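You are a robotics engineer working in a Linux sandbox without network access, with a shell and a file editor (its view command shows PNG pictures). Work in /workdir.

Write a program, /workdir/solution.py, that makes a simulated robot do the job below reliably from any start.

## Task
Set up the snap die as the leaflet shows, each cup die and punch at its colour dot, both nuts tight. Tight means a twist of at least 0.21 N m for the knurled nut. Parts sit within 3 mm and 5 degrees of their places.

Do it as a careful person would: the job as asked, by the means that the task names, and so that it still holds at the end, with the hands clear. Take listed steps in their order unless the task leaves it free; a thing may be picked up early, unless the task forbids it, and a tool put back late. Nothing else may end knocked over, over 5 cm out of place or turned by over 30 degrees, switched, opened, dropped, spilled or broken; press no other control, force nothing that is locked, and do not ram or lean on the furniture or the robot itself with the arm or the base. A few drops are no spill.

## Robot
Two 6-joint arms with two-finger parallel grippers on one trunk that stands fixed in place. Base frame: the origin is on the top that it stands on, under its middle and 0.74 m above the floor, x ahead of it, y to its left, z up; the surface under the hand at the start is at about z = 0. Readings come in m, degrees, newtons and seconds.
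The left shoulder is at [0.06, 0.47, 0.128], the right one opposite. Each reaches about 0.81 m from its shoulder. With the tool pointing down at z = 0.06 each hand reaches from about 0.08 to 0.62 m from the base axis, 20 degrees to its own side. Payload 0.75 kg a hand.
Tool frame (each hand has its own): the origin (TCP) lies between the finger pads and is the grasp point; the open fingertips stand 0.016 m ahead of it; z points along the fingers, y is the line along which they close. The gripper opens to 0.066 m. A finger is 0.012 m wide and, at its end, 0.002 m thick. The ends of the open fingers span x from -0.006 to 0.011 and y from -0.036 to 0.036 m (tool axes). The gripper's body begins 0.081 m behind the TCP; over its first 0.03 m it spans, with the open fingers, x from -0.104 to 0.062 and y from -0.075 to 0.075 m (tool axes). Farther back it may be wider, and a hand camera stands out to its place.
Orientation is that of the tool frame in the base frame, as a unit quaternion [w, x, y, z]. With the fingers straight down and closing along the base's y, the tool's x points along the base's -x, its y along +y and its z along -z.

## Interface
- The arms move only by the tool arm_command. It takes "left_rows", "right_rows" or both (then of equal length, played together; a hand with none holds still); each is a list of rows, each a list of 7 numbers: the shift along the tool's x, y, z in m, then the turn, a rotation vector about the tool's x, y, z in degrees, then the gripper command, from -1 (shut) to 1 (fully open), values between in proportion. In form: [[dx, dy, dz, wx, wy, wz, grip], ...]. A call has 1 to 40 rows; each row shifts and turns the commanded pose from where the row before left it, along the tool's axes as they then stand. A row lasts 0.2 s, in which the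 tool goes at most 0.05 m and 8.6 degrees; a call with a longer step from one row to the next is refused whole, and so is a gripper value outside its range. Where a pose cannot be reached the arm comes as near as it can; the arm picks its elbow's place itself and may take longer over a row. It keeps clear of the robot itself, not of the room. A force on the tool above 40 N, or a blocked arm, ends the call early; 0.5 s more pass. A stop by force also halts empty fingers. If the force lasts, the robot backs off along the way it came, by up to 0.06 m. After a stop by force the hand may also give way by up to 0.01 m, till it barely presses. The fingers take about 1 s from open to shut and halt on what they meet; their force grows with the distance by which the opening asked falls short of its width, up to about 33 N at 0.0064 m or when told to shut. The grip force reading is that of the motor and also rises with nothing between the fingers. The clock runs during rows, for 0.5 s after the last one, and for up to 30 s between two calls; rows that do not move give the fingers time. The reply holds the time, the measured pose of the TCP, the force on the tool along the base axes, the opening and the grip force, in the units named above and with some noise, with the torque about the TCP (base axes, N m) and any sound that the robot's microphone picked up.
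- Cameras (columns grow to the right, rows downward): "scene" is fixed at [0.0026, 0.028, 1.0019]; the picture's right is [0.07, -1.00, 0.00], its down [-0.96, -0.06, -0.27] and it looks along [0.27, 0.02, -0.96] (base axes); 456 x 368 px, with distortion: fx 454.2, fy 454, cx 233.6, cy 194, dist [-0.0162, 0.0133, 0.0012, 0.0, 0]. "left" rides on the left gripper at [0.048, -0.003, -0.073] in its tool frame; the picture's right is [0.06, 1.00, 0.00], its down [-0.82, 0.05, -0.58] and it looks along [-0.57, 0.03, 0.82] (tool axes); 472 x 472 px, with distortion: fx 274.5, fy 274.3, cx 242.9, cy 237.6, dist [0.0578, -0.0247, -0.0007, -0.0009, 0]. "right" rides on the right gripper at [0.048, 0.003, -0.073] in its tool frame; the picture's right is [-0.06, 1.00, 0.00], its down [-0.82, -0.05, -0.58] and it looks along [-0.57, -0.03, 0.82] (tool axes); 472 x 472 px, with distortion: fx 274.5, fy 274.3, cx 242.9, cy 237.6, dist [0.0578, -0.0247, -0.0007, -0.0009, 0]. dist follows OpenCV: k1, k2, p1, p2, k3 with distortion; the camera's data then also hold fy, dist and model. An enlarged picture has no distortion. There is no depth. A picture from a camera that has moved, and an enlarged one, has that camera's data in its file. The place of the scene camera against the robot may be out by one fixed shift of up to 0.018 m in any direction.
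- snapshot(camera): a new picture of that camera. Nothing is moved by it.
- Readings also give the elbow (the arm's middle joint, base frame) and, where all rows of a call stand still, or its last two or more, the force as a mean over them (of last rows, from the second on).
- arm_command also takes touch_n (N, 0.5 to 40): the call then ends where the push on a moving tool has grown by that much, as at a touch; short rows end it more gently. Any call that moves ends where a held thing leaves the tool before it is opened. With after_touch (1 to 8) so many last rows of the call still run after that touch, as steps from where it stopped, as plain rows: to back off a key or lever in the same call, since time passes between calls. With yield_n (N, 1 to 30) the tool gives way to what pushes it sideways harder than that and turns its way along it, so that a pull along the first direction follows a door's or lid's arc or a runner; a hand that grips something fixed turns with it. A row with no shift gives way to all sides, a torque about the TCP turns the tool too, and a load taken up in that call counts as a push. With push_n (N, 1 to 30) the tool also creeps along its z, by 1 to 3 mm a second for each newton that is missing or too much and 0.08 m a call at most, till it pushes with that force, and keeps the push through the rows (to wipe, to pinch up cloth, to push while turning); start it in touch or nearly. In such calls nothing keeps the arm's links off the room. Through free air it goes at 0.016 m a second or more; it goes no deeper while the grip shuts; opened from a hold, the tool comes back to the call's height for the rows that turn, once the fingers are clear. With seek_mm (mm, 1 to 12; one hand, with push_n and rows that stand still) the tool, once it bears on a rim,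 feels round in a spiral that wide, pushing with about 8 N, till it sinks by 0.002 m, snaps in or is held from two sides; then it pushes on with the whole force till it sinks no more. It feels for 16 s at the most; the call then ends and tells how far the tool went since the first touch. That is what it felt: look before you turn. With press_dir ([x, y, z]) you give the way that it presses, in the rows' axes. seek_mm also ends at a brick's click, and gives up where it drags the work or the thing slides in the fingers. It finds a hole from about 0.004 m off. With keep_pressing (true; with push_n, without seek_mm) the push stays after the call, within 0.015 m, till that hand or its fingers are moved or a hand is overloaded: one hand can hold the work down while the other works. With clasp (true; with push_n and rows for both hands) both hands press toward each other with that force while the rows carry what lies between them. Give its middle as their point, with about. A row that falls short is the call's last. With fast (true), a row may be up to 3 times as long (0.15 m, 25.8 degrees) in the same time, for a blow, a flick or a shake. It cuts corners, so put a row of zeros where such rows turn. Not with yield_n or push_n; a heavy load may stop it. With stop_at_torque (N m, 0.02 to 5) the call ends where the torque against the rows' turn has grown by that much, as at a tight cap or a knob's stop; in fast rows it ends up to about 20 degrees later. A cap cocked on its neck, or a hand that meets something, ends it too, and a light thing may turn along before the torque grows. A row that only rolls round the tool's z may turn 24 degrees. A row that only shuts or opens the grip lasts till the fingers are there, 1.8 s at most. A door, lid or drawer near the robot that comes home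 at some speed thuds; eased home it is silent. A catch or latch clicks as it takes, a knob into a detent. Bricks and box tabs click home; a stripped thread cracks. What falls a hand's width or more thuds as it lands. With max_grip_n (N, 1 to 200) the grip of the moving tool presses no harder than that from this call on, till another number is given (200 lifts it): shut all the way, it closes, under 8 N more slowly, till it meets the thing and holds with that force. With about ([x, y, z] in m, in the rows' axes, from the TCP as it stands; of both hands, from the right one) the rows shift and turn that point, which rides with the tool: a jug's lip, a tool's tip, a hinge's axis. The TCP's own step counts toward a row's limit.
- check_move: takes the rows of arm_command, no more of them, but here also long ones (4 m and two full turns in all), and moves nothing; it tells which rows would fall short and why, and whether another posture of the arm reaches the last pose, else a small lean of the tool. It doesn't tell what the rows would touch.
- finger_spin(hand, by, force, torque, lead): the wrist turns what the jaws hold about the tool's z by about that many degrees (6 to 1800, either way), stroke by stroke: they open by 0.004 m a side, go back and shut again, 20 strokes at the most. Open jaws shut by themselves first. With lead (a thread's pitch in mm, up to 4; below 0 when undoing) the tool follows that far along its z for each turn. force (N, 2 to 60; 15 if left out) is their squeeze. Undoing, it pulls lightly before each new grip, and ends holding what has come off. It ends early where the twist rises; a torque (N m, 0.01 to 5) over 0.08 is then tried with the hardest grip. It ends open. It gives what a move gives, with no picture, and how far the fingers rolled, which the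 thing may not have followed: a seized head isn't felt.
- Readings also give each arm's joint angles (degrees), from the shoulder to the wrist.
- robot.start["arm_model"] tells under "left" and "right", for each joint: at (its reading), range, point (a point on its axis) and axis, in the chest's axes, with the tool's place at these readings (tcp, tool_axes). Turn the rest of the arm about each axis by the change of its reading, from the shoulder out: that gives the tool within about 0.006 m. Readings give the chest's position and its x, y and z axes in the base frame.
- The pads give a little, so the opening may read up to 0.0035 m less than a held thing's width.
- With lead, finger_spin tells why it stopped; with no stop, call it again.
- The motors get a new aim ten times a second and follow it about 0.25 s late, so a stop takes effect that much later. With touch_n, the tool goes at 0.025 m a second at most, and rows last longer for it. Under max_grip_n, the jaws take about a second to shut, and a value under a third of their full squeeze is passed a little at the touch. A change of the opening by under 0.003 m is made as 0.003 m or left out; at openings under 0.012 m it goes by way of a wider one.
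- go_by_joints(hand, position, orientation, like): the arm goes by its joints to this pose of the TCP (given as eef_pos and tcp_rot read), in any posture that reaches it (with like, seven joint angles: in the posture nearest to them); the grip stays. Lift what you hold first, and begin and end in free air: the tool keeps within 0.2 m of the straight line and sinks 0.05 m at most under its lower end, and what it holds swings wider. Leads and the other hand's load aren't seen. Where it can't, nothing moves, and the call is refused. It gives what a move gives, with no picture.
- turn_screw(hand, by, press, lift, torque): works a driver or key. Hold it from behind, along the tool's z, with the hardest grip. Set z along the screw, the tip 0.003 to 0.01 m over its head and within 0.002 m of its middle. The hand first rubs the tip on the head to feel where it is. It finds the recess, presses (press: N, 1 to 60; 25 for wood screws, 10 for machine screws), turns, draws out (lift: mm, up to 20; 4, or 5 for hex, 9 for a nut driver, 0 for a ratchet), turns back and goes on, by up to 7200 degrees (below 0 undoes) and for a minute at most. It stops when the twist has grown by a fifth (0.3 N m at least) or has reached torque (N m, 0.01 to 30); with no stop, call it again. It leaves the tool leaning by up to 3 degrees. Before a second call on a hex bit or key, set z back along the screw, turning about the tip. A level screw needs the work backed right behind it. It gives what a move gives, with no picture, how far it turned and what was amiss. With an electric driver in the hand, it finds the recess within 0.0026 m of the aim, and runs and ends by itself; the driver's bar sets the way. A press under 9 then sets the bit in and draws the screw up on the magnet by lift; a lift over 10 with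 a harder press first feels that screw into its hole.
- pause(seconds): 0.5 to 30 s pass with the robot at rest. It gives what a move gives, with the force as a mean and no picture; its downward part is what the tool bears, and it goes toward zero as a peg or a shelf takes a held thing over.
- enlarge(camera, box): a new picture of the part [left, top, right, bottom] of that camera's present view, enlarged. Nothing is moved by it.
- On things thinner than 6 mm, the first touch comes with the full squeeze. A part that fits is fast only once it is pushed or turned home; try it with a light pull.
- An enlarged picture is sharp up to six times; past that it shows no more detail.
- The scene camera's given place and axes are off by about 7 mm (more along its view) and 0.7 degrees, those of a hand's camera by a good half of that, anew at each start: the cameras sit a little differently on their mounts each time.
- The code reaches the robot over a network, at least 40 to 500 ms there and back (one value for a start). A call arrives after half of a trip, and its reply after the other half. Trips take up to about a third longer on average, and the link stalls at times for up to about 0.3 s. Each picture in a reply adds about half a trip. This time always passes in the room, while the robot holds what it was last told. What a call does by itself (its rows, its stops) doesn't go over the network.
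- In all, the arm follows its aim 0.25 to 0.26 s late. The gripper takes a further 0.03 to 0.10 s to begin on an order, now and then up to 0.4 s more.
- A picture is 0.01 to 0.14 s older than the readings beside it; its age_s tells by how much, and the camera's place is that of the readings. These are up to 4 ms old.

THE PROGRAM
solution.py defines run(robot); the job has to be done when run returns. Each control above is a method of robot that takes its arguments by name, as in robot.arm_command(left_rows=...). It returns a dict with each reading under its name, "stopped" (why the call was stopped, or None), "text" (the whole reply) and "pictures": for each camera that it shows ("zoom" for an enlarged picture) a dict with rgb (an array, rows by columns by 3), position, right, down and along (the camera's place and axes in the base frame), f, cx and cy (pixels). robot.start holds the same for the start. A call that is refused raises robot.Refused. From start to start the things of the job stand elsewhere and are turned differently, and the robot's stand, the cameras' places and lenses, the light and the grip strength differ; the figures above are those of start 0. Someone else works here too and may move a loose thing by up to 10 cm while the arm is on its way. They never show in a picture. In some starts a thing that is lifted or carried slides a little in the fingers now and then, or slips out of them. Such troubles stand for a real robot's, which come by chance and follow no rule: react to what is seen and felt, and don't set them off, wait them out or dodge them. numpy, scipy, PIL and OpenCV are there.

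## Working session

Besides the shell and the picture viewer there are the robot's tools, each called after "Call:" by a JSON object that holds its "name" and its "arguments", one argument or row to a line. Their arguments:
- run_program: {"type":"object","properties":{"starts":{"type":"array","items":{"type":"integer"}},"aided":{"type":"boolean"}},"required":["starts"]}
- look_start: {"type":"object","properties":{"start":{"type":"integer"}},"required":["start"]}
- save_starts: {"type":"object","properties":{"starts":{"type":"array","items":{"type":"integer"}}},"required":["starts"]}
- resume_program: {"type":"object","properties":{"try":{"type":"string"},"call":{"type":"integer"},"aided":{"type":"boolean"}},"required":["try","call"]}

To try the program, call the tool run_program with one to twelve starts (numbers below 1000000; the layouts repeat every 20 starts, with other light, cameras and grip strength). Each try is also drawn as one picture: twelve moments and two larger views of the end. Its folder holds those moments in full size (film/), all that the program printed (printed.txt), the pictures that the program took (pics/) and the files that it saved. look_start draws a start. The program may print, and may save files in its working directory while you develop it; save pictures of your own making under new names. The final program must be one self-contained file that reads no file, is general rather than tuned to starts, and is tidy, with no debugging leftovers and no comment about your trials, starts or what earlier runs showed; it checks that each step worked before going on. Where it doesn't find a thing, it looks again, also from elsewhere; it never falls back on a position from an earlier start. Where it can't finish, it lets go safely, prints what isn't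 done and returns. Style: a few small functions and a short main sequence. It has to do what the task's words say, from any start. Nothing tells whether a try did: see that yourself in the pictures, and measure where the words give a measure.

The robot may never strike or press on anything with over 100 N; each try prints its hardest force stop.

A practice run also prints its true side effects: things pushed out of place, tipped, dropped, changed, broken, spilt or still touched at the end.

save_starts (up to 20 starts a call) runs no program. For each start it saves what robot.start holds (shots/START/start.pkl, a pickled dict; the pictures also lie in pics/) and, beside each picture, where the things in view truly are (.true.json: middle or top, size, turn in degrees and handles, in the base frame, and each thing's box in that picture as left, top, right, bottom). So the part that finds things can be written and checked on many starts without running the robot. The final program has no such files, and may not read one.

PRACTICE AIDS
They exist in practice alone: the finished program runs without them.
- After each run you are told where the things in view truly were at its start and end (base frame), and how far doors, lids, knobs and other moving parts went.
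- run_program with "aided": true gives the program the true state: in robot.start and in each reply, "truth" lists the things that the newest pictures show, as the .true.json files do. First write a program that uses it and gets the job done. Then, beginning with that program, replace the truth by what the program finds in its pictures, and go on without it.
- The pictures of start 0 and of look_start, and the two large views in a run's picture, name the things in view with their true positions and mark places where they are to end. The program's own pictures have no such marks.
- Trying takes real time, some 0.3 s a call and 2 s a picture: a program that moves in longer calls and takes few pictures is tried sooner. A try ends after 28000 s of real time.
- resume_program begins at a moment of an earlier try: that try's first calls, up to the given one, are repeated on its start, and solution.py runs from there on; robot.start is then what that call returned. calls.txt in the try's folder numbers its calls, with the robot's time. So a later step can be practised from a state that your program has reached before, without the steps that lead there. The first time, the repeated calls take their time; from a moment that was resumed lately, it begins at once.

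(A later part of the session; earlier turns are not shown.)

```bash
cd /workdir && cat src/a_shapes.py src/b_view.py
```

```text
"""Sets up the snap die: cup dies, edge guide, springs, punch plate, punches and nuts.

Lengths are in mm and angles in degrees. The world frame lies on the table under the middle of
the bolster, x away from the robot, y to its left. A pose is a 4 x 4 matrix.
"""
import copy
import re
from collections import namedtuple
from contextlib import suppress
from itertools import accumulate, combinations, islice, permutations, product

import cv2
import numpy as np
from numpy.linalg import inv, norm
from scipy.fft import irfft2, next_fast_len, rfft2
from scipy.optimize import least_squares
from scipy.spatial.transform import Rotation


# ---------------------------------------------------------------- poses

def pose_of(axes, place):
    pose = np.eye(4)
    pose[:3, :3], pose[:3, 3] = axes, place
    return pose


def motion(amounts):
    """The pose for a shift and a rotation vector, six numbers in all."""
    return pose_of(cv2.Rodrigues(np.radians(np.array(amounts[3:], float)))[0], amounts[:3])


def amounts_of(pose):
    return np.r_[pose[:3, 3], Rotation.from_matrix(pose[:3, :3]).as_rotvec(degrees=True)]


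def shift(x=0, y=0, z=0):
    return pose_of(np.eye(3), (x, y, z))


def turn(x=0, y=0, z=0):
    return motion((0, 0, 0, x, y, z))


def apply(pose, points):
    return np.asarray(points, float) @ pose[:3, :3].T + pose[:3, 3]


def gap(pose, goal):
    """The shift and the turn, along the world's axes, that bring pose to goal."""
    return amounts_of(pose_of(goal[:3, :3] @ pose[:3, :3].T, goal[:3, 3] - pose[:3, 3]))


def moved(pose, amounts):
    return pose_of(motion(amounts)[:3, :3] @ pose[:3, :3], pose[:3, 3] + amounts[:3])


def between(start, end, stride, angle=8):
    """Poses on the straight way from start to end, at most stride and angle apart, without the start."""
    step = amounts_of(inv(start) @ end)
    count = int(max(norm(step[:3]) / stride, norm(step[3:]) / angle)) + 1
    return [start @ motion(step * (index + 1) / count) for index in range(count)]


def nearest_on(start, step, pose):
    """The pose on the line of this step from start that is as far along as pose is."""
    share = apply(inv(start), pose[:3, 3]) @ step[:3] / (step[:3] @ step[:3] + 1e-6)
    return start @ motion(np.r_[share * step[:3], np.clip(share, 0, 1) * step[3:]])


def ramp(values, zero, one):
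    return np.clip((values - zero) / (one - zero), 0, 1)


def slant(pose):
    """The angle between the pose's z and the vertical."""
    return np.degrees(np.arccos(np.clip(pose[2, 2], -1, 1)))


def hand_pose(place, heading, lean=0):
    """Fingers down, the camera looking along heading, the tips leaning that way by lean."""
    return shift(*place) @ turn(z=heading) @ turn(y=180 - lean)


# ---------------------------------------------------------------- shapes

class Solid:
    """An upright cylinder (one radius) or box (two half widths). A flat one is a hole or a mark."""

    def __init__(self, paint, size, bottom, top=None, x=0, y=0):
        top = bottom if top is None else top
        self.paint, self.round, self.flat = paint, np.isscalar(size), top == bottom
        self.middle = np.array([x, y, (bottom + top) / 2])
        self.half = np.r_[np.ones(2) * size, max((top - bottom) / 2, .05)]

    def outline(self, eye):
        """Points on the edges that could show from eye, and the edges' directions."""
        wide, long, high = self.half
        lines, pieces = [], []
        if self.round:
            angle = np.linspace(0, 2 * np.pi, int(8 + 2.4 * wide), endpoint=False)
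            ring = np.c_[np.cos(angle), np.sin(angle), 0 * angle]
            pieces = [(wide * ring + (0, 0, z), np.cross(ring, (0, 0, 1)))
                      for z in ([0] if self.flat else [high, -high])]
            x, y, _ = eye - self.middle
            spread = np.arccos(min(1, wide / max(np.hypot(x, y), 1e-6)))
            if spread > 0 and high > 1:
                lines = [(np.array([wide * np.cos(a), wide * np.sin(a), 0]), 2)
                         for a in np.arctan2(y, x) + np.array([spread, -spread])]
        else:
            lines = [(np.roll((0, a, b), axis) * self.half, axis)
                     for axis, a, b in product(range(3), (1, -1), (1, -1))]
        for middle, axis in lines:
            count = int(max(2, min(self.half[axis] * .7, 10 + self.half[axis] * .2)))
            along = np.tile(np.eye(3)[axis], (count, 1))
            steps = (np.arange(count)[:, None] + .5) / count * 2 - 1
            pieces.append((middle + along * steps * self.half[axis], along))
        return self.middle + np.vstack([p for p, _ in pieces]), np.vstack([d for _, d in pieces])

    def entry(self, eye, rays, margin=0):
        """How many ray lengths from eye each ray enters the solid; infinite where it misses."""
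        start, half, rays = eye - self.middle, self.half + margin, np.ascontiguousarray(rays.T)
        with np.errstate(divide="ignore", invalid="ignore"):
            one, two = (-half - start)[:, None] / rays, (half - start)[:, None] / rays
            near, far = np.minimum(one, two), np.maximum(one, two)
            if self.round:
                a, b = rays[0] ** 2 + rays[1] ** 2, start[:2] @ rays[:2]
                root = np.sqrt(b * b - a * (start[:2] @ start[:2] - half[0] ** 2))
                near[0], far[0] = (-b - root) / a, (-b + root) / a
            near, far = near.max(0), far.min(0)
            return np.where((near < far) & (near > 0), near, np.inf)

    def distance(self, points):
        offset = np.abs(points - self.middle)
        if self.round:
            offset[..., 0], offset[..., 1] = np.hypot(offset[..., 0], offset[..., 1]), 0
        offset -= self.half
        return norm(np.maximum(offset, 0), axis=-1) + np.minimum(offset.max(-1), 0)

    def corners(self):
        return self.middle + self.half * np.array(list(product((1, -1), repeat=3)))

    def shifted(self, place):
        x, y, z = self.middle + place
        high = 0 if self.flat else self.half[2]
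        return Solid(self.paint, self.half[0] if self.round else self.half[:2], z - high, z + high, x, y)


def holes(radius, heights, places, x=0):
    return [Solid("dark", radius, z, x=x, y=y) for z in heights for y in places]


BOARD_TOP, BOLSTER_TOP, PLATE_TOP, POST_TOP = 9, 31, 92, 106
DIE_X, DOT_X, PIN_X = -8, -29, 28
DIE_YS, POST_YS, PIN_YS = (34, 0, -34), (85, -85), (38, -38)
DOTS = np.array([(DOT_X, y, BOLSTER_TOP) for y in DIE_YS], float)

BOLSTER = ([Solid("grey", (40, 105), BOARD_TOP, BOLSTER_TOP)]
           + holes(6.3, [BOLSTER_TOP], DIE_YS, DIE_X)
           + [Solid("dot", 5, BOLSTER_TOP, x=DOT_X, y=y) for y in DIE_YS]
           + [Solid("steel", 3, BOLSTER_TOP, 42, PIN_X, y) for y in PIN_YS]
           + [Solid("steel", 6, BOLSTER_TOP, PLATE_TOP, DIE_X, y) for y in POST_YS]
           + [Solid("steel", 4, PLATE_TOP, POST_TOP - .5, DIE_X, y) for y in POST_YS])


BOARD = Solid("wood", (160, 390), 0, BOARD_TOP, x=30)
HOLDERS = ([Solid("wood", (15, 71), BOARD_TOP, 23, -30, 225), Solid("wood", (15, 75), BOARD_TOP, 49, 70, -260)]
           + [Solid("wood", (25, 4), BOARD_TOP, 17, 120, y) for y in (60, -60)]
           + [Solid("wood", 5, BOARD_TOP, 19, 70, y) for y in (220, 300)])
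SUPPORTS = [BOARD, BOLSTER[0], Solid("steel", (18, 102), 76, PLATE_TOP, DIE_X),
            Solid("wood", (15, 71), BOARD_TOP, 12, -30, 225), *HOLDERS[:4]]
SURROUNDINGS = [([Solid("leaflet", (100, 285), 0, 300, x=100)], shift(197) @ turn(y=28)),
                ([Solid("basket", (170, 130), 0, 100, 45, -538)], np.eye(4))]


def solids_of(kind, colour):
    """A part standing on the origin, a bar lying along y. The first solid is the one to grip."""
    return {
        "cup die": [Solid(colour, 9.8, 10.8, 23.3), Solid("steel", 6, .8, 10.8),
                    Solid("lid", 9.8, 23.4), Solid("lid", 9.1, 25)],
        "punch": [Solid(colour, 10.7, 39.9, 50), Solid("steel", 5.9, 2.3, 39.9), Solid("lid", 4.1, 50.1)],
        "spring": [Solid(colour, 10.1, .4, 44.6)] + holes(6.8, (.3, 44.7), [0]),
        "nut": [Solid(colour, 14.3, 5, 14), Solid(colour, 8, 0, 5)] + holes(4.1, (0, 14), [0]),
        "edge guide": [Solid(colour, (7, 52), 0, 14)] + holes(3.65, (0, 14), PIN_YS),
        "punch plate": [Solid("steel", (18, 102), 0, 16)] + holes(6.5, (0, 16), DIE_YS + POST_YS),
    }[kind]


def floor_under(points):
    return BOARD_TOP * (BOARD.distance(points * (1, 1, 0) + (0, 0, BOARD_TOP / 2)) < 0)


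def distances(things, points):
    """How far each point is from the nearest of the things, each a list of solids with its pose."""
    middle = points.reshape(-1, 3).mean(0)
    reach = norm(points - middle, axis=-1).max() + 40
    nearest = np.full(points.shape[:-1], 99.)
    for solids, pose in things:
        back = inv(pose)
        near = [solid for solid in solids if not solid.flat and solid.distance(apply(back, middle)) < reach]
        local = apply(back, points) if near else None
        for solid in near:
            np.minimum(nearest, solid.distance(local), out=nearest)
    return nearest


class Part:
    """A loose part of the kit; its pose is None while it isn't known."""

    # The height of the grip on it; that of its foot as it meets the seat, is safely on it, is lowered to and sits.
    # A part that is lowered to below its seat is pushed home before it is let go.
    LEVELS = {"cup die": (16.5, BOLSTER_TOP, 25.5, 10, 20), "edge guide": (7.5, 43, 37, 23, BOLSTER_TOP),
              "spring": (25, POST_TOP, 70, 31, BOLSTER_TOP), "punch plate": (8, POST_TOP, 82, 70, 76),
              "punch": (42, PLATE_TOP, 72, 57, 53), "nut": (7.5, POST_TOP, 101.5, 96, PLATE_TOP)}

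    def __init__(self, kind, colour):
        self.kind, self.colour, self.pose, self.last_place = kind, colour, None, np.zeros(3)
        self.source, self.bad_holds, self.doubts = None, [], 0
        self.name = f"{colour} {kind}" if kind in ("cup die", "punch") else kind
        self.grip_level, self.entry_level, self.caught_level, self.release_level, self.seat_level = self.LEVELS[kind]
        self.solids = solids_of(kind, colour)
        self.body = self.solids[0]
        self.width = 2 * self.body.half[0]
        self.points = np.vstack([solid.outline(solid.middle)[0][::2] for solid in self.solids if solid.paint != "dark"])
        self.points[self.points[:, 2] < 2.5, 2] = 0

    def middle(self, pose=None):
        return apply(self.pose if pose is None else pose, self.body.middle)

    def bottom(self, pose):
        return apply(pose, self.points)[:, 2].min()

    def attitudes(self):
        """The ways in which the part can come to rest; for a bar, the level ones."""
        if not self.body.round:
            return [turn(z=yaw) for yaw in range(0, 180, 6)]
        lying = {"cup die": [90], "punch": [83], "spring": [90], "nut": [38, 90]}[self.kind]
        standing = [0] if self.kind == "spring" else [0, 180]
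        return ([turn(y=tilt) for tilt in standing]
                + [turn(z=yaw) @ turn(y=tilt) for tilt in lying for yaw in range(0, 360, 20)])

    def lookalikes(self, pose):
        """The pose and one that is easily taken for it: a round part on its side end for end, the guide rolled over."""
        middle = self.middle(pose)
        if self.body.round and 30 < slant(pose) < 150:
            return [pose, shift(*middle) @ turn(z=180) @ shift(*-middle) @ pose]
        return [pose] + [self.tilted(pose, y=90)] * (self.kind == "edge guide")

    def tilted(self, pose, x=0, y=0):
        return pose @ shift(*self.body.middle) @ turn(x, y) @ shift(*-self.body.middle)


# ---------------------------------------------------------------- pictures

def finger_edges(opening):
    """For each finger, the corners of its outline as the hand's camera sees it (tool frame)."""
    corners = np.array([[24, 32.6, -60], [8.1, 2.4, 16], [8.1, 0, 16], [-1.5, 0, 16], [-27.3, 6.6, -60]])
    return [(corners + (0, opening / 2, 0)) * (1, side, 1) for side in (1, -1)]


class View:
    """A hand camera's picture, freed of distortion, with the camera's pose in the world."""

    HUES = {"red": (2, 17, .42), "yellow": (46, 16, .57), "green": (112, 46, .28), "blue": (222, 25, .28)}

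    def __init__(self, picture, camera, white=1):
        self.camera, self.white, self.paints = camera, np.float32(white), {}
        self.focus = np.array([picture["f"], picture["fy"]])
        self.centre = np.array([picture["cx"], picture["cy"]])
        self.size = np.array(picture["rgb"].shape[1::-1])
        lens = np.vstack([np.c_[np.diag(self.focus), self.centre], (0, 0, 1)])
        source, _ = cv2.initUndistortRectifyMap(lens, np.array(picture["dist"], float), None, lens,
                                                tuple(self.size), cv2.CV_32FC2)
        rgb = cv2.remap(np.float32(picture["rgb"]), source, None, cv2.INTER_CUBIC, None, cv2.BORDER_REPLICATE)
        self.rgb = cv2.GaussianBlur(np.clip(rgb, 0, 255), (0, 0), .8)
        self.free_depth = np.float32(((source > 2) & (source < self.size - 3)).all(2)) * 2000

    def tones(self, pixels):
        return np.log(sample(self.rgb, pixels) + 25)

    def paint(self, colour):
        """How much each pixel has that colour, from 0 to 255."""
        if colour not in self.paints:
            hue, saturation, value = cv2.split(cv2.cvtColor(self.rgb / self.white, cv2.COLOR_RGB2HSV))
            if colour == "lid":
                share = ramp(saturation + .06 * ramp(abs(hue - 105), 45, 30), .2, .1)
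            elif colour == "dark":
                share = ramp(value / (cv2.morphologyEx(value, cv2.MORPH_CLOSE, np.ones((41, 41))) + 1), .75, .55)
            else:
                middle, spread, least = self.HUES[colour]
                least -= .14 * ramp(hue, 47, 52) if colour == "yellow" else 0
                least -= .14 * ramp(abs((hue + 180) % 360 - 180), 14, 9)
                share = (ramp(abs((hue - middle + 180) % 360 - 180), spread + 3, spread - 3)
                         * ramp(saturation, least - .06, least + .06) * ramp(value, 10, 25))
            self.paints[colour] = np.uint8(255 * share)
        return self.paints[colour]

    def paint_at(self, colour, pixels):
        return sample(self.paint(colour), pixels) / np.float32(255)

    def depths(self, points):
        return (points - self.camera[:3, 3]) @ self.camera[:3, 2]

    def pixels(self, points):
        seen = apply(inv(self.camera), points)
        return self.centre + self.focus * seen[..., :2] / np.maximum(seen[..., 2:], 1e-3)

    def rays(self, pixels):
        flat = (np.asarray(pixels, float) - self.centre) / self.focus
        return np.concatenate([flat, np.ones(flat.shape[:-1] + (1,))], -1) @ self.camera[:3, :3].T

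    def point_at(self, pixel, height):
        """Where the ray through the pixel passes this height."""
        ray, eye = self.rays(pixel), self.camera[:3, 3]
        return eye + ray * (height - eye[2]) / min(ray[2], -1e-3)

    def cast(self, solids, pose, pixels, margin=0):
        """The depth at which each solid shows at each of the pixels."""
        eye, rays = apply(inv(pose), self.camera[:3, 3]), self.rays(pixels.reshape(-1, 2)) @ pose[:3, :3]
        return np.array([solid.entry(eye, rays, margin) for solid in solids]).reshape(-1, *pixels.shape[:2])

    def mask_fingers(self, tool, opening):
        fingers = np.zeros(self.free_depth.shape, np.uint8)
        for corners, x in zip(finger_edges(opening), (2000, -2000)):
            outline = np.vstack([self.pixels(apply(tool, corners)), (x, 2000)])
            cv2.fillPoly(fingers, [np.int32(outline.round())], 1)
        self.free_depth[cv2.dilate(fingers, np.ones((7, 7), np.uint8)) > 0] = 0

    def cover(self, solids, pose, margin=1, nearer=0):
        """Notes that these solids hide what lies behind them."""
        for solid in solids:
            corners = self.pixels(apply(pose, solid.corners()))
            low, high = (np.int32(np.clip(end, 0, self.size)) for end in (corners.min(0) - 9, corners.max(0) + 9))
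            if (high > low).all() and not solid.flat:
                window = self.free_depth[low[1]:high[1], low[0]:high[0]]
                np.minimum(window, self.cast([solid], pose, pixel_grid(low, high, 1), margin)[0] - nearer, out=window)

    def shows(self, points):
        """Which points are in the picture and behind neither a finger nor a known thing."""
        depths = self.depths(points)
        return (depths > 10) & (depths - 4 < sample(self.free_depth, self.pixels(points)[None], cv2.INTER_NEAREST)[0])

    def nearest_edges(self, pixels, normals, reach):
        """The offset along each normal to the strongest edge nearby, and that edge's strength."""
        steps = np.arange(-reach - 1, reach + 1.1, .5)
        lines = pixels[:, None] + steps[:, None] * normals[:, None]
        along = (normals[:, ::-1] * (1, -1))[:, None]
        profile = sum(self.tones(lines + k * along) for k in (-1, 0, 1)) / 3
        slope = norm(profile[:, 2:] - profile[:, :-2], axis=2)
        before, here, after, steps = slope[:, :-2], slope[:, 1:-1], slope[:, 2:], steps[2:-2]
        peaks = np.where((here >= before) & (here >= after), here, 0)
        best = np.arange(len(pixels)), (peaks * np.exp(-(steps / reach) ** 2)).argmax(1)
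        bend = np.minimum(before[best] - 2 * here[best] + after[best], -1e-9)
        return steps[best[1]] + np.clip(.25 * (before[best] - after[best]) / bend, -.5, .5), peaks[best]


def sample(image, pixels, method=cv2.INTER_LINEAR):
    return cv2.remap(image, np.float32(np.clip(pixels, -99, 9999)), None, method)


def pixel_grid(low, high, step):
    return np.dstack(np.meshgrid(np.arange(low[0], high[0], step), np.arange(low[1], high[1], step)))


def visible_edges(view, solids, pose):
    eye = apply(inv(pose), view.camera[:3, 3])
    outlines = [solid.outline(eye) for solid in solids
                if not solid.flat or abs(eye[2] - solid.middle[2]) > .25 * norm(eye - solid.middle)]
    points, directions = map(np.vstack, zip(*outlines))
    clear = view.shows(apply(pose, points))
    for solid in solids:
        if not solid.flat:
            clear &= solid.entry(eye, points - eye, -.2) > 1
        elif solid.paint == "lid":
            clear &= solid.entry(eye, points - eye) > .995
    return points[clear], directions[clear]


def edge_equations(view, points, directions, pose, reach):
    """For each edge point: how its pixel moves as pose does, how far off it is, how strong the edge is."""
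    places = apply(pose, points)
    pixels = view.pixels(places)
    tangents = view.pixels(places + .01 * directions @ pose[:3, :3].T) - pixels
    normals = tangents[:, ::-1] * (1, -1) / (norm(tangents, axis=1, keepdims=True) + 1e-12)
    slope = np.c_[normals * view.focus, -(normals * (pixels - view.centre)).sum(1)] / view.depths(places)[:, None]
    slope = slope @ view.camera[:3, :3].T @ pose[:3, :3]
    return np.c_[slope, np.radians(np.cross(points, slope))], *view.nearest_edges(pixels, normals, reach)


Fit = namedtuple("Fit", "pose information share merit")


def fit_edges(views, solids, pose, doubt, reaches=(7, 5, 3, 2, 2), frame=None, edges=visible_edges):
    """Moves pose onto the edges in the views. It is good to about doubt along and about the frame's axes."""
    first, into = pose, np.eye(4) if frame is None else inv(frame) @ pose
    scaled = np.kron(np.eye(2), into[:3, :3])
    scaled[:3, 3:] = np.radians(np.cross(into[:3, 3], into[:3, :3].T).T)
    scaled /= np.array(doubt)[:, None]
    prior = scaled.T @ scaled
    for reach in reaches:
        found = [(view, *edges(view, solids, pose)) for view in views]
        found = [edge_equations(*entry, pose, reach) for entry in found if len(entry[1])]
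        if not found:
            return Fit(first, np.zeros((6, 6)), 0, 0)
        slopes, offsets, strengths = map(np.concatenate, zip(*found))
        trust, strayed, step = np.clip(strengths / .06 - .25, 0, 1), amounts_of(inv(first) @ pose), np.zeros(6)
        for width in np.array([1, .5, .3, .25, .25]) * reach:
            weights = trust / (1 + ((offsets - slopes @ step) / width) ** 2) / max(1, width) ** 2
            information = slopes.T @ (slopes * weights[:, None])
            step = np.linalg.solve(information + prior, slopes.T @ (weights * offsets) - prior @ strayed)
        pose = pose @ motion(step)
    met = trust * np.exp(-(offsets - slopes @ step) ** 2)
    return Fit(pose, information, met.mean(), (met - .3).sum())


def spot_maps(tones):
    """How much each millimetre of a top view looks like a dark hole and like a colour dot."""
    soft = cv2.GaussianBlur(tones, (0, 0), 1)
    middle = cv2.GaussianBlur(tones, (0, 0), 1.8)
    steps = np.array([middle - np.roll(soft, (round(9 * np.cos(a)), round(9 * np.sin(a))), (0, 1))
                      for a in np.arange(8) * np.pi / 4])
    spots = [np.clip((steps @ np.float32(mix)).min(0), 0, .5)
             for mix in ((-.33, -.33, -.33), (1, -1, 0), (-1, 1, 0), (0, 1, -1))]
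    return [cv2.dilate(cv2.GaussianBlur(spot, (0, 0), 1.5), np.ones((3, 3)))
            for spot in (spots[0], np.max(spots[1:], 0))]


def search_bolster(view):
    """Looks over a wide patch for the three holes and dots, then fits the bolster's edges."""
    grid = np.stack(np.meshgrid(np.arange(-130, 131), np.arange(-200, 201), [BOLSTER_TOP], indexing="ij"), -1)
    pixels = view.pixels(grid[:, :, 0])
    hole, dot = spot_maps(view.tones(pixels))
    marks = np.array([(x, y, BOLSTER_TOP) for x in (DIE_X, DOT_X) for y in DIE_YS], float)
    trials = []
    for yaw, deep, wide in product(range(-12, 13, 3), (.9, 1, 1.1), (.88, .94, 1, 1.06, 1.12)):
        cells = np.int32(apply(turn(z=yaw), marks * (deep, wide, 1))[:, :2].round())
        score = sum(np.roll(spots, -cell, (0, 1)) for spots, cell in zip([hole] * 3 + [dot] * 3, cells))
        trials.append((score.max(), (cells + np.unravel_index(score.argmax(), score.shape)) % score.shape))
    cells = max(trials, key=lambda trial: trial[0])[1]
    rough, seen = shift(*(grid[(*cells[1], 0)] - marks[1])), pixels[tuple(cells.T)]
    step = least_squares(lambda x: np.r_[(view.pixels(apply(rough @ motion(x), marks)) - seen).ravel(),
                                         x / np.repeat((20, 3.5), 3)], np.zeros(6), loss="soft_l1").x
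    tilts = [shift(z=BOLSTER_TOP) @ turn(x, y) @ shift(z=-BOLSTER_TOP)
             for x, y in ((0, 0), (3, 0), (-3, 0), (0, 3), (0, -3))]
    return max((fit_edges([view], BOLSTER, rough @ motion(step) @ tilt, np.repeat((30, 8), 3), (8, 5, 3, 2, 2, 2))
                for tilt in tilts), key=lambda fit: fit.merit)


def fit_fingers(pictures, mount, opening):
    """The camera's true pose in the tool frame, from the dark fingers that stay put in all its pictures."""
    view = View(dict(pictures[0], rgb=np.max([picture["rgb"] for picture in pictures], 0)), mount)
    points, directions, inward = [], [], []
    for corners in finger_edges(opening):
        for a, b, part, count in ((1, 0, .36, 16), (2, 3, 1, 8), (3, 4, .47, 16)):
            line = corners[b] - corners[a]
            points.append(corners[a] + np.outer((np.arange(count) + .5) / count * part, line))
            directions.append(np.tile(line / norm(line), (count, 1)))
            across = (view.pixels(corners[a] + .2 * line) - view.pixels(corners[a]))[::-1] * (1, -1)
            across *= np.sign(across @ (view.pixels(corners.mean(0)) - view.pixels(corners[a]))) / norm(across)
            inward.append(np.tile(across, (count, 1)))
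    points, directions, inward = map(np.vstack, (points, directions, inward))
    offsets = np.array(list(product(np.arange(-14, 14.1), repeat=3)))
    light = np.log(view.rgb + 25).mean(2)
    contrast = np.concatenate([
        np.clip(sample(light, pixels - 3 * inward) - sample(light, pixels + 3 * inward), -.3, .5).mean(1)
        for pixels in (view.pixels(points + some[:, None]) for some in np.array_split(offsets, 29))])
    fit = fit_edges([view], None, shift(*offsets[contrast.argmax()]), np.repeat((5, .1), 3), (4, 3, 2, 2),
                    edges=lambda *_: (points, directions))
    return inv(fit.pose) @ mount if fit.share > .5 else mount
```

```bash
cd /workdir && cat src/c_model.py src/d_find.py src/e_arm.py
```

```text
# ---------------------------------------------------------------- the arm's geometry

UPPER_ARM, UPPER_ARM_BEND, FOREARM, HAND = 305.94, 11.31, 300, 200
JOINT_LOW, JOINT_HIGH = np.array([(-150, -60, 36, -110, 15, -162), (150, 66, 165, 110, 121, 162)])


def joints_for(shoulder, reading):
    """The six joint angles for a tool pose in the base frame, elbow up; stretched out if it is too far."""
    x, y, z = wrist = reading[:3, 3] - HAND * reading[:3, 2] - shoulder
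    cosine = np.clip((wrist @ wrist - UPPER_ARM ** 2 - FOREARM ** 2) / (2 * UPPER_ARM * FOREARM), -1, 1)
    elbow, waist = np.arccos(cosine), np.arctan2(y, x)
    upper = np.arctan2(np.hypot(x, y), z) - np.arctan2(FOREARM * np.sin(elbow), UPPER_ARM + FOREARM * cosine)
    hand = (turn(y=-np.degrees(upper + elbow)) @ turn(z=-np.degrees(waist)) @ reading)[:3, :3]
    angles = waist, upper, elbow, np.arctan2(hand[1, 2], hand[0, 2]), np.arccos(hand[2, 2]), \
        np.arctan2(hand[2, 1], -hand[2, 0])
    return np.degrees(angles) + (0, -UPPER_ARM_BEND, UPPER_ARM_BEND, 0, 0, 0)


def links_for(shoulder, angles):
    """The frame of each joint and, last, that of the tool."""
    frames, frame = [], shift(*shoulder)
    links = (0, 0, 0), (60, 0, 300), (0, 0, 200), (0, 0, 100), (0, 0, 100), (0, 0, 100)
    for angle, axis, link in zip(angles, "zyyzyz", links):
        frames.append(frame)
        frame = frame @ turn(**{axis: angle}) @ shift(*link)
    return np.array(frames + [frame])


class Calibration:
    """Turns the arm's readings into true world poses. It learns from views of the bolster how far the
    joints are offset, how they sag, how the hand sits on the wrist and where the robot stands."""

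    DOUBT = np.r_[1.5, 1.5, 1.5, 3, 1.5, 1.5,  .3, .3, 1.5, 1.5,  .5, .5, .5, .4, .4, .4,  15, 100, 3, .3, .3, 1]
    BOLSTER_AHEAD = 315

    def __init__(self, shoulder):
        self.shoulder, self.errors, self.sightings = shoulder, np.zeros(len(self.DOUBT)), []

    def true_pose(self, reading, errors=None, chain=None):
        errors = self.errors if errors is None else errors
        places, axes, torques = chain or self.chain(reading)
        pose = shift(-self.BOLSTER_AHEAD) @ motion(errors[16:])
        for place, axis, angle in zip(places, axes, errors[:6] + torques * np.r_[0, errors[6:10], 0]):
            rotation = cv2.Rodrigues(axis * np.radians(angle))[0]
            pose = pose @ pose_of(rotation, place - rotation @ place)
        return pose @ reading @ motion(errors[10:16])

    def chain(self, reading):
        """Each joint's place, axis and the torque of the arm's weight on it."""
        frames = links_for(self.shoulder, joints_for(self.shoulder, reading))
        places, axes = frames[:6, :3, 3], frames[range(6), :3, (2, 1, 1, 2, 1, 2)]
        middles = (places + np.vstack([places[1:], places[5:]])) / 2
        weights = np.array([0, .8, .6, .4, .3, .7])[:, None] * .0098
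        moments = np.array([(weights * (middles - places[j]))[j:].sum(0) for j in range(6)])
        return places, axes, moments[:, 0] * axes[:, 1] - moments[:, 1] * axes[:, 0]

    def rough_reading(self, pose):
        return shift(self.BOLSTER_AHEAD - self.errors[16], -self.errors[17]) @ pose

    def reading_for(self, pose):
        reading = self.rough_reading(pose)
        for _ in range(3):
            reading = reading @ inv(self.true_pose(reading)) @ pose
        return reading

    def learn(self, reading, pose, information):
        """Takes in one more sighting: at this reading the tool was seen to stand at pose."""
        spread = inv(information + np.eye(6) * 1e-4) + np.diag(np.repeat((.5, .15), 3) ** 2)
        self.sightings.append((reading, self.chain(reading), inv(pose), np.linalg.cholesky(inv(spread)).T))

        def misfit(scaled):
            return np.concatenate([scaled] + [
                weight @ amounts_of(self.true_pose(read, scaled * self.DOUBT, chain) @ back)
                for read, chain, back, weight in self.sightings])

        self.errors = self.DOUBT * least_squares(misfit, self.errors / self.DOUBT, loss="soft_l1", f_scale=2,
                                                 max_nfev=8).x


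# ---------------------------------------------------------------- finding parts

WORK_AREA = np.array([(-290, -425), (205, 470)])
Match = namedtuple("Match", "overlap shown pose")
Sighting = namedtuple("Sighting", "score share pose")


def glare(view, pixels):
    """How much each pixel of a window outshines the window's rim, as polished brass may."""
    green = sample(view.rgb, pixels)[..., 1]
    rim = np.percentile(np.r_[green[0], green[-1], green[:, 0], green[:, -1]], 90)
    return ramp(green - max(float(rim), 185), 6, 18)


def match_paint(view, part, pose, slack):
    """Slides the part, level and by up to slack, to where its colours best cover the picture's."""
    middle = part.middle(pose)
    depth = view.depths(middle)
    if not 30 < depth < 520 or abs(view.pixels(middle) - view.size / 2).max() > view.size[0] * .7:
        return Match(0, 0, pose)
    scale = view.focus[0] / depth
    corners = np.clip(view.pixels(apply(pose, part.body.corners())), -150, view.size + 150)
    low, high = corners.min(0) - 4 * scale, corners.max(0) + 4 * scale
    step = max(1, np.sqrt(np.prod(high - low)) / (36 if part.body.round else 70))
    depths, spare = view.cast(part.solids, pose, pixel_grid(low, high, step)), int(slack * scale / step + .5)
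    front = depths <= depths.min(0, initial=1e6)
    painted, lid = (np.float32(front[[solid.paint == paint for solid in part.solids]].any(0)) * weight
                    for paint, weight in ((part.colour, 1), ("lid", .6)))
    around = cv2.dilate(painted, np.ones((3, 3)), iterations=int(2.5 * scale / step + 1))
    pixels = low + step * pixel_grid((-spare, -spare), np.add(painted.shape[::-1], spare), 1)
    level = (middle[2] + part.body.half[2] - view.camera[2, 3]) / np.minimum(view.rays(pixels)[..., 2], -1e-3)
    valid = np.float32(sample(view.free_depth, pixels, cv2.INTER_NEAREST) > np.minimum(level, depth + 100) - 3)
    seen, steel = (view.paint_at(paint, pixels) * valid for paint in (part.colour, "lid"))
    if part.kind in ("nut", "edge guide"):
        seen = np.maximum(seen, .85 * glare(view, pixels) * valid)
    size = [next_fast_len(length, True) for length in valid.shape]
    pictures, shapes = rfft2(np.float32([seen, steel, valid]), size), rfft2([painted, lid, around], size).conj()
    sums = irfft2(pictures[[0, 1, 2, 2, 0]] * shapes[[0, 1, 0, 1, 2]], size)
    both, lids, shown, lids_shown, near = np.maximum(sums[:, :2 * spare + 1, :2 * spare + 1], 0)
    area = painted.sum() + lid.sum() + 1
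    overlap = (both + np.minimum(lids, 4 * both)) / (.8 * (shown + lids_shown) + .2 * area + near - both)
    best = np.unravel_index(overlap.argmax(), overlap.shape)
    place = view.point_at(view.pixels(middle) + step * (np.array(best[::-1]) - spare), middle[2])
    return Match(float(overlap[best]), float(shown[best] / max(painted.sum(), 150 * (scale / step) ** 2)),
                 shift(*place - middle) @ pose)


def patches(view, colour, around, radius):
    """The middle pixel of each patch of that colour within radius that could belong to a part."""
    _, _, boxes, pixels = cv2.connectedComponentsWithStats(np.uint8((view.paint(colour) > 127) & (view.free_depth > 0)))
    for box, pixel in zip(boxes[1:], pixels[1:]):
        place, nearer = view.point_at(pixel, 25), view.point_at(pixel, min(100, view.camera[2, 3] - 25))
        area = box[cv2.CC_STAT_AREA] * (view.depths(place) / view.focus[0]) ** 2
        if (30 < area < (220 if colour == "dark" else 4000) and norm(place - view.camera[:3, 3]) < 420
                and norm(view.point_at(pixel, BOLSTER_TOP) - DOTS, axis=1).min() > 6
                and norm(place[:2] - around[:2]) < radius and view.shows(nearer[None])[0]
                and (abs(place[:2] - WORK_AREA.mean(0)) < np.ptp(WORK_AREA, axis=0) / 2 + 30).all()):
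            yield pixel


def resting_poses(view, part, attitude, pixel):
    """Where the part, turned like this and with its middle on the pixel's ray, could rest."""
    middle = part.middle(attitude)
    height = middle[2] - part.bottom(attitude)
    places, overhang = [view.point_at(pixel, height)], 2 if part.body.round else np.array([30, 60])
    if (abs(places[0] - BOARD.middle)[:2] < BOARD.half[:2] - 10).all():
        places = []
    for solid in SUPPORTS:
        place = view.point_at(pixel, height + solid.middle[2] + solid.half[2])
        if (abs(place - solid.middle)[:2] < solid.half[:2] + overhang).all():
            places.append(place)
    return [shift(*place - middle) @ attitude for place in places or [view.point_at(pixel, height)]]


def rough_poses(view, part, pixels):
    """The poses of the part that best explain these patches of colour."""
    if part.kind == "punch plate":
        for a, b in combinations([view.point_at(pixel, 30) for pixel in pixels], 2):
            if abs(norm(a - b) - 34) < 5:
                lying = turn(z=np.degrees(np.arctan2(*(a - b)[1::-1])) - 90) @ shift(z=-16)
                yield from (match_paint(view, part, shift(*hole) @ lying, 3) for hole in (a, b))
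        return
    for pixel in pixels:
        matches = sorted((match_paint(view, part, pose, 8 if part.body.round else 32) for attitude in part.attitudes()
                          for pose in resting_poses(view, part, attitude, pixel)), key=lambda match: -match.overlap)
        upright = [match for match in matches if slant(match.pose) < 1]
        for match in upright[:2] + [match for match in matches if slant(match.pose) > 1][:2]:
            yield match_paint(view, part, match.pose, 5)


def best_tilt(view, part, pose):
    """Fits the part; it may lie the other way round, and a bar may be propped up or on its side."""
    frame = pose @ shift(*part.body.middle)
    if part.body.round:
        return max((fit_edges([view], part.solids, start, (4, 4, 2.5, 6, 6, 6), frame=frame)
                    for start in part.lookalikes(pose)), key=lambda fit: fit.merit)
    tilts = [(0, 0), (0, 20), (0, -20)] + [(9, 0), (-9, 0), (0, 90)] * (part.kind == "edge guide")
    starts = [part.tilted(pose, *tilt) for tilt in tilts]
    starts += [pose @ shift(y=y, z=z) for y in (-3, 3) for z in (-4, 4)]
    return max((fit_edges([view], part.solids, start, np.full(6, 5), (8, 6, 4, 3, 2, 2), frame)
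                for start in starts), key=lambda fit: fit.merit)


def overlap_in(views, part, pose):
    """How well the views that show this place bear out that the part is there, from 0 to 1."""
    matches = [match_paint(view, part, pose, 3) for view in views]
    weights = [match.shown * ramp(norm(part.middle(pose) - view.camera[:3, 3]), 520, 150) ** 2
               for match, view in zip(matches, views)]
    return np.dot(weights, [match.overlap for match in matches]) / (sum(weights) + .1)


def rate(views, part, fit):
    return Sighting(overlap_in(views, part, fit.pose) * (.5 + .8 * fit.share), fit.share, fit.pose)


def sightings(views, part, around=np.zeros(2), radius=600):
    """All the places within radius where the views show something like the part, the best first."""
    found = []
    for view in views:
        known = [view.pixels(part.middle(pose)) for score, _, pose in found if score > .7]
        fresh = [pixel for pixel in patches(view, part.colour, around, radius)
                 if all(norm(pixel - other) > 10 for other in known)]
        for match in rough_poses(view, part, fresh):
            place = part.middle(match.pose)
            if (match.overlap > .3 and (np.clip(place[:2], *WORK_AREA) == place[:2]).all()
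                    and BOLSTER[0].distance(apply(match.pose, part.points)).min() > -6):
                found.append(rate(views, part, best_tilt(view, part, match.pose)))
    return sorted(found, key=lambda sighting: -sighting.score)


def track(view, part, slack):
    """The part, refitted near its last pose."""
    starts = [start for pose in part.lookalikes(part.pose) for start in (match_paint(view, part, pose, slack).pose, pose)]
    fits = [fit_edges([view], part.solids, start, (3, 3, 1.5, 2, 2, 2), frame=shift(*part.middle(start))) for start in starts]
    note("ways", *[np.array([fit.merit, 100 * fit.share, 100 * rate([view], part, fit).score]) for fit in fits], quiet=True)  #D
    return rate([view], part, max(fits, key=lambda fit: fit.merit))


def cocked(view, part, mouth):
    """The part as it would best fit the view if it were stuck at a slant in the mouth of its hole."""
    starts = [mouth @ turn(z=yaw) @ turn(y=tilt) @ shift(z=-5) for tilt, yaw in product((15, 30), range(0, 360, 45))]
    fits = [fit_edges([view], part.solids, start, np.repeat((2, 6), 3), frame=shift(*part.middle(start))) for start in starts]
    return rate([view], part, max(fits, key=lambda fit: fit.merit))


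def settled(view, part, pose):
    """Takes a part that nearly stands square or nearly rests on something to do so exactly."""
    up = np.eye(3)[abs(pose[2, :3]).argmax()] * np.sign(pose[2, :3])
    lean = np.cross(pose[:3, :3] @ up, (0, 0, 1))
    square = norm(lean) < (.13 * abs(up[2]) if part.body.round else .035)
    attitude = motion(np.r_[0, 0, 0, np.degrees(lean) * square]) @ pose_of(pose[:3, :3], 0)
    rests = [(norm(part.middle(rest) - part.middle(pose)), rest)
             for rest in resting_poses(view, part, attitude, view.pixels(part.middle(pose)))]
    if min(way for way, _ in rests) < 7 and (square or part.body.round):
        tilt = .2 if square else 2
        fit = max((fit_edges([view], part.solids, rest, (3, 3, .4, tilt, tilt, 3), (4, 3, 2, 2), shift(*part.middle(rest)))
                   for way, rest in rests if way < 15), key=lambda fit: fit.merit)
        if square or fit.share > fit_edges([view], part.solids, pose, np.full(6, .1), [2]).share - .15:
            return fit.pose
    return shift(z=max(0, -part.bottom(pose))) @ pose


# ---------------------------------------------------------------- the arm

FULL_OPENING, CRUISING_HEIGHT, FINGERTIPS = 66, 126, np.array([3.3, 0, 16])
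ARM_FROM_TRUNK, HAND_FROM_TRUNK = 110, 42

# Friction keeps each joint behind its command by its play; the shoulder's play and sag grow with the reach.
PLAY, SHOULDER_PLAY, SHOULDER_SAG = np.array([.13, .45, .45, .15, .28, .15]), .0017, -.003
LEAST_REVERSAL = np.array([.03, .08, .06, .08, .08, .1])
# For exact work each joint backs off by this much and creeps in again, always from the same side.
BACK_OFF = np.array([.35, .8, .6, -.5, -.7, .6])
# A joint that comes to rest off its goal has its command trimmed. What exceeds this is an error of the aim.
LARGEST_TRIM = np.array([.3, 1, .5, .4, .5, .5])


class Trouble(Exception):
    """A step has not worked out."""


def hand_points(opening):
    """Points on the fingers and the hand's body in the tool frame, and the room that each should keep."""
    points = []
    for z in (16, 10, 3, -5, -15, -27, -40, -55, -70):
        back = min(16 - z, 68)
        xs = np.linspace(min(-3, -1.5 - .34 * back), max(9, 8.1 + .22 * back), 3 if z > -20 else 5)
        points += product(xs, np.outer((1, -1), opening / 2 + np.array([.05 * back, 2.4 + .4 * back])).ravel(), [z])
    points += product(np.linspace(-25, 25, 6), np.linspace(-76, 76, 16), [-81])
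    points += product((-25, 0, 25), np.linspace(-76, 76, 13), [-108])
    points += product((42, 53, 64), (-12, 0, 12), (-74, -96))
    points += product((-104, -82, -60), (-25, 0, 25), (-105, -150))
    points += product((-40, 40), (-40, 0, 40), (-140, -180, -220))
    points = np.array(points)
    return points, np.clip((10 - points[:, 2]) * .08, 0, 7)


OPEN_HAND = hand_points(FULL_OPENING)[0]


def camera_pose(picture):
    axes = np.array([picture[name] for name in ("right", "down", "along")]).T
    return pose_of(Rotation.from_matrix(axes).as_matrix(), 1000 * np.array(picture["position"]))


class Arm:
    """One arm with its hand and camera. Poses given to it and by it are true ones, in the world frame;
    its readings and its aim, the pose last commanded, are in the base frame."""

    def __init__(self, robot, side):
        self.robot, self.side, self.sign = robot, side, 1 if side == "left" else -1
        self.shoulder = 1000 * np.add(robot.start["arm_model"][side]["point"][1], robot.start["chest position"])
        self.calibration = Calibration(self.shoulder)
        self.take_in(robot.start)
        self.ways, self.trim = np.zeros(6), np.zeros(6)
        self.aim = self.reading_at(self.angles + self.lead(self.angles) / 2)
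        self.mount, self.white = inv(self.reading) @ camera_pose(robot.start["pictures"][side]), 1
        self.jaws, self.held, self.grasp, self.first_grasp = FULL_OPENING, None, None, None

    def take_in(self, reply):
        axes = Rotation.from_quat(np.roll(reply[f"{self.side}_tcp_rot"], -1)).as_matrix()
        self.reading = pose_of(axes, 1000 * np.array(reply[f"{self.side}_eef_pos"]))
        self.angles = joints_for(self.shoulder, self.reading)
        self.opening, self.twist = 1000 * reply[f"{self.side}_grip_width"], reply[f"{self.side}_ft_torque"][2]
        self.reply = reply  #D

    def pose(self):
        return self.calibration.true_pose(self.reading)

    def angles_for(self, pose):
        return joints_for(self.shoulder, self.calibration.reading_for(pose))

    def reading_at(self, angles):
        return links_for(self.shoulder, angles)[-1]

    def strain(self, pose):
        """How awkward the pose is for this arm: 0 when easy, infinite when out of reach."""
        reading = self.calibration.rough_reading(pose)
        angles, wrist = joints_for(self.shoulder, reading), apply(reading, (0, 0, -HAND))
        from_trunk = min(norm(np.linspace(self.shoulder[:2], wrist[:2], 16), axis=1).min() - ARM_FROM_TRUNK,
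                         norm(apply(reading, OPEN_HAND)[:, :2], axis=1).min() - HAND_FROM_TRUNK)
        spare = np.r_[np.minimum(angles - JOINT_LOW, JOINT_HIGH - angles), from_trunk]
        return np.inf if spare.min() < 0 else (ramp(spare, np.array([20, 12, 35, 50, 12, 30, 30]), 0) ** 2).sum()

    def send(self, steps, **options):
        """Plays the steps and keeps track of the aim; tells whether they ran to their end."""
        grip = 2 * self.jaws / FULL_OPENING - 1
        for some in (steps[first:first + 40] for first in range(0, len(steps), 40)):
            rows = [[*map(float, np.r_[step[:3] / 1000, step[3:], grip])] for step in some]
            reply = self.robot.arm_command(**{f"{self.side}_rows": rows}, **options)
            self.take_in(reply)
            *starts, self.aim = accumulate(map(motion, some), np.matmul, initial=self.aim)
            if reply["stopped"] or "out of reach" in reply["text"]:
                touch = re.search(r"row (\d+).*row's line", str(reply["stopped"]))
                row = min(int(touch[1]), len(some)) - 1 if touch else None
                self.aim = self.reading if row is None else nearest_on(starts[row], some[row], self.reading)
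                self.ways = np.zeros(6)
                return False
        return True

    def lead(self, angles):
        """How far each joint's command has to run ahead of it."""
        shoulder = np.eye(6)[1] * norm((self.reading_at(angles)[:3, 3] - self.shoulder)[:2])
        return self.trim + SHOULDER_SAG * shoulder + self.ways * (PLAY + SHOULDER_PLAY * shoulder)

    def follow(self, *legs, **options):
        """Follows the legs, each a list of joint angles. Where a joint reverses, its command leaps the play."""
        last, furthest, commands = self.angles, self.angles, []
        for leg in legs:
            for index, angles in enumerate(leg):
                ways = np.where(abs(angles - furthest) > LEAST_REVERSAL, np.sign(angles - furthest), self.ways)
                furthest = np.where((angles - furthest) * ways > 0, angles, furthest)
                leap, self.ways = index == 0 and (ways != self.ways).any(), ways
                commands += [place + self.lead(place) for place in [last] * int(leap) + [angles]]
                last = angles
        aims = [self.aim]
        for command in commands:
            aims += between(aims[-1], self.reading_at(command), 48, 8.3)
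        return self.send([amounts_of(inv(a) @ b) for a, b in zip(aims, aims[1:])], **options)

    def leg(self, start, end, stride=25):
        """The joint angles along the straight line between two sets of them."""
        return [joints_for(self.shoulder, reading)
                for reading in between(self.reading_at(start), self.reading_at(end), stride, 7)]

    def line(self, goal, stride=25, **options):
        return self.follow(self.leg(self.angles, self.angles_for(goal), stride), **options)

    def sink(self, depth, force, stride=5):
        """Goes straight down till it touches. The shoulder never backs up, for its friction would feel like a touch."""
        leg = np.array(self.leg(self.angles, self.angles_for(shift(z=-depth) @ self.pose()), stride))
        leg[:, 1] = np.maximum.accumulate(np.maximum(leg[:, 1], self.angles[1] + 1.1 * LEAST_REVERSAL[1]))
        self.follow(leg, touch_n=force)

    def approach(self, goal, *legs, learning=.5):
        """Goes along the legs and creeps up to the goal, in free air; learns from where the joints come to rest."""
        end = self.angles_for(goal)
        creep = np.linspace(end - BACK_OFF, end, 7)
        if not self.follow(*legs, self.leg(legs[-1][-1] if legs else self.angles, creep[0]), creep[1:]):
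            self.check_grip()
            raise Trouble("the arm was stopped on its way")
        trim = self.trim + learning * (end - self.angles) / max(1, abs(end - self.angles).max() / 2)
        self.trim = np.clip(trim, -LARGEST_TRIM, LARGEST_TRIM)
        self.aim = self.reading_at(end + self.trim) @ inv(self.reading_at(end + trim)) @ self.aim

    def reach(self, goal, point=(0, 0, 0), within=.8, in_height=3):
        """Brings the tool, and above all this point of it, to the goal."""
        for learning in (.6, .5, .4, .3):
            error = gap(self.pose() @ shift(*point), goal @ shift(*point))
            note("  reach", error, self.trim, quiet=True)  #D
            if norm(error * (1, 1, within / in_height, .5, .5, .7)) < within:
                break
            self.approach(goal, learning=learning)

    def relax(self):
        """Puts each joint's command in the middle of its play, so that the arm presses on nothing and stays put."""
        self.ways = np.zeros(6)
        self.follow([self.angles])

    def lowest(self, pose):
        points = np.vstack([OPEN_HAND, apply(self.grasp, self.held.points)]) if self.held else OPEN_HAND
        return apply(pose, points)[:, 2].min()

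    def raised(self, pose):
        """The pose moved straight up toward the cruising height, as far as the arm reaches."""
        for rise in np.arange(CRUISING_HEIGHT - self.lowest(pose), 0, -8):
            if self.strain(shift(z=rise) @ pose) < np.inf:
                return shift(z=rise) @ pose
        return pose

    def travel(self, goal, jaws=None):
        """Rises, sets the jaws, goes over everything by the joints and comes down to the goal."""
        if jaws not in (None, self.jaws):
            if self.lowest(self.pose()) < CRUISING_HEIGHT - 10:
                self.line(self.raised(self.pose()), 35)
            self.jaws = jaws
        first, last = (self.angles_for(self.raised(pose)) for pose in (self.pose(), goal))
        over = np.linspace(first, last, 30)
        for angles in over:
            reading = self.reading_at(angles)
            missing = max(0, CRUISING_HEIGHT - self.lowest(self.calibration.true_pose(reading)))
            angles[1] -= np.degrees(missing / norm((reading[:3, 3] - self.shoulder)[:2]))
        poses = [self.reading_at(angles) for angles in over]
        legs = [amounts_of(inv(a) @ b) for a, b in zip(poses, poses[1:])]
        marks = np.cumsum([0] + [max(norm(leg[:3]) / (30 if self.held else 40), norm(leg[3:]) / 7.5, 1e-6) for leg in legs])
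        stops = np.linspace(0, marks[-1], int(marks[-1]) + 2)[1:]
        self.approach(goal, self.leg(self.angles, over[0], 30),
                      np.array([np.interp(stops, marks, column) for column in over.T]).T, learning=.8)

    def roll(self, angle, stride=23.9, **options):
        """Turns the wrist's last joint alone."""
        count, self.ways[5] = int(abs(angle) / stride) + 1, np.sign(angle)
        return self.send([np.r_[np.zeros(5), angle / count]] * count, **options)

    def set_jaws(self, opening):
        self.jaws = opening
        self.send([np.zeros(6)])

    def fits_jaws(self, part):
        return part.width - 5 < self.opening < part.width + 6

    def check_grip(self):
        if self.held and not self.fits_jaws(self.held):
            raise Trouble("it slipped out of the fingers")

    def picture(self):
        picture = self.robot.snapshot(camera=self.side)["pictures"][self.side]
        return dict(picture, reading=self.reading, opening=self.opening)

    def view_of(self, picture):
        tool = self.calibration.true_pose(picture["reading"])
        view = View(picture, tool @ self.mount, self.white)
        view.mask_fingers(tool, picture["opening"])
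        return view
```

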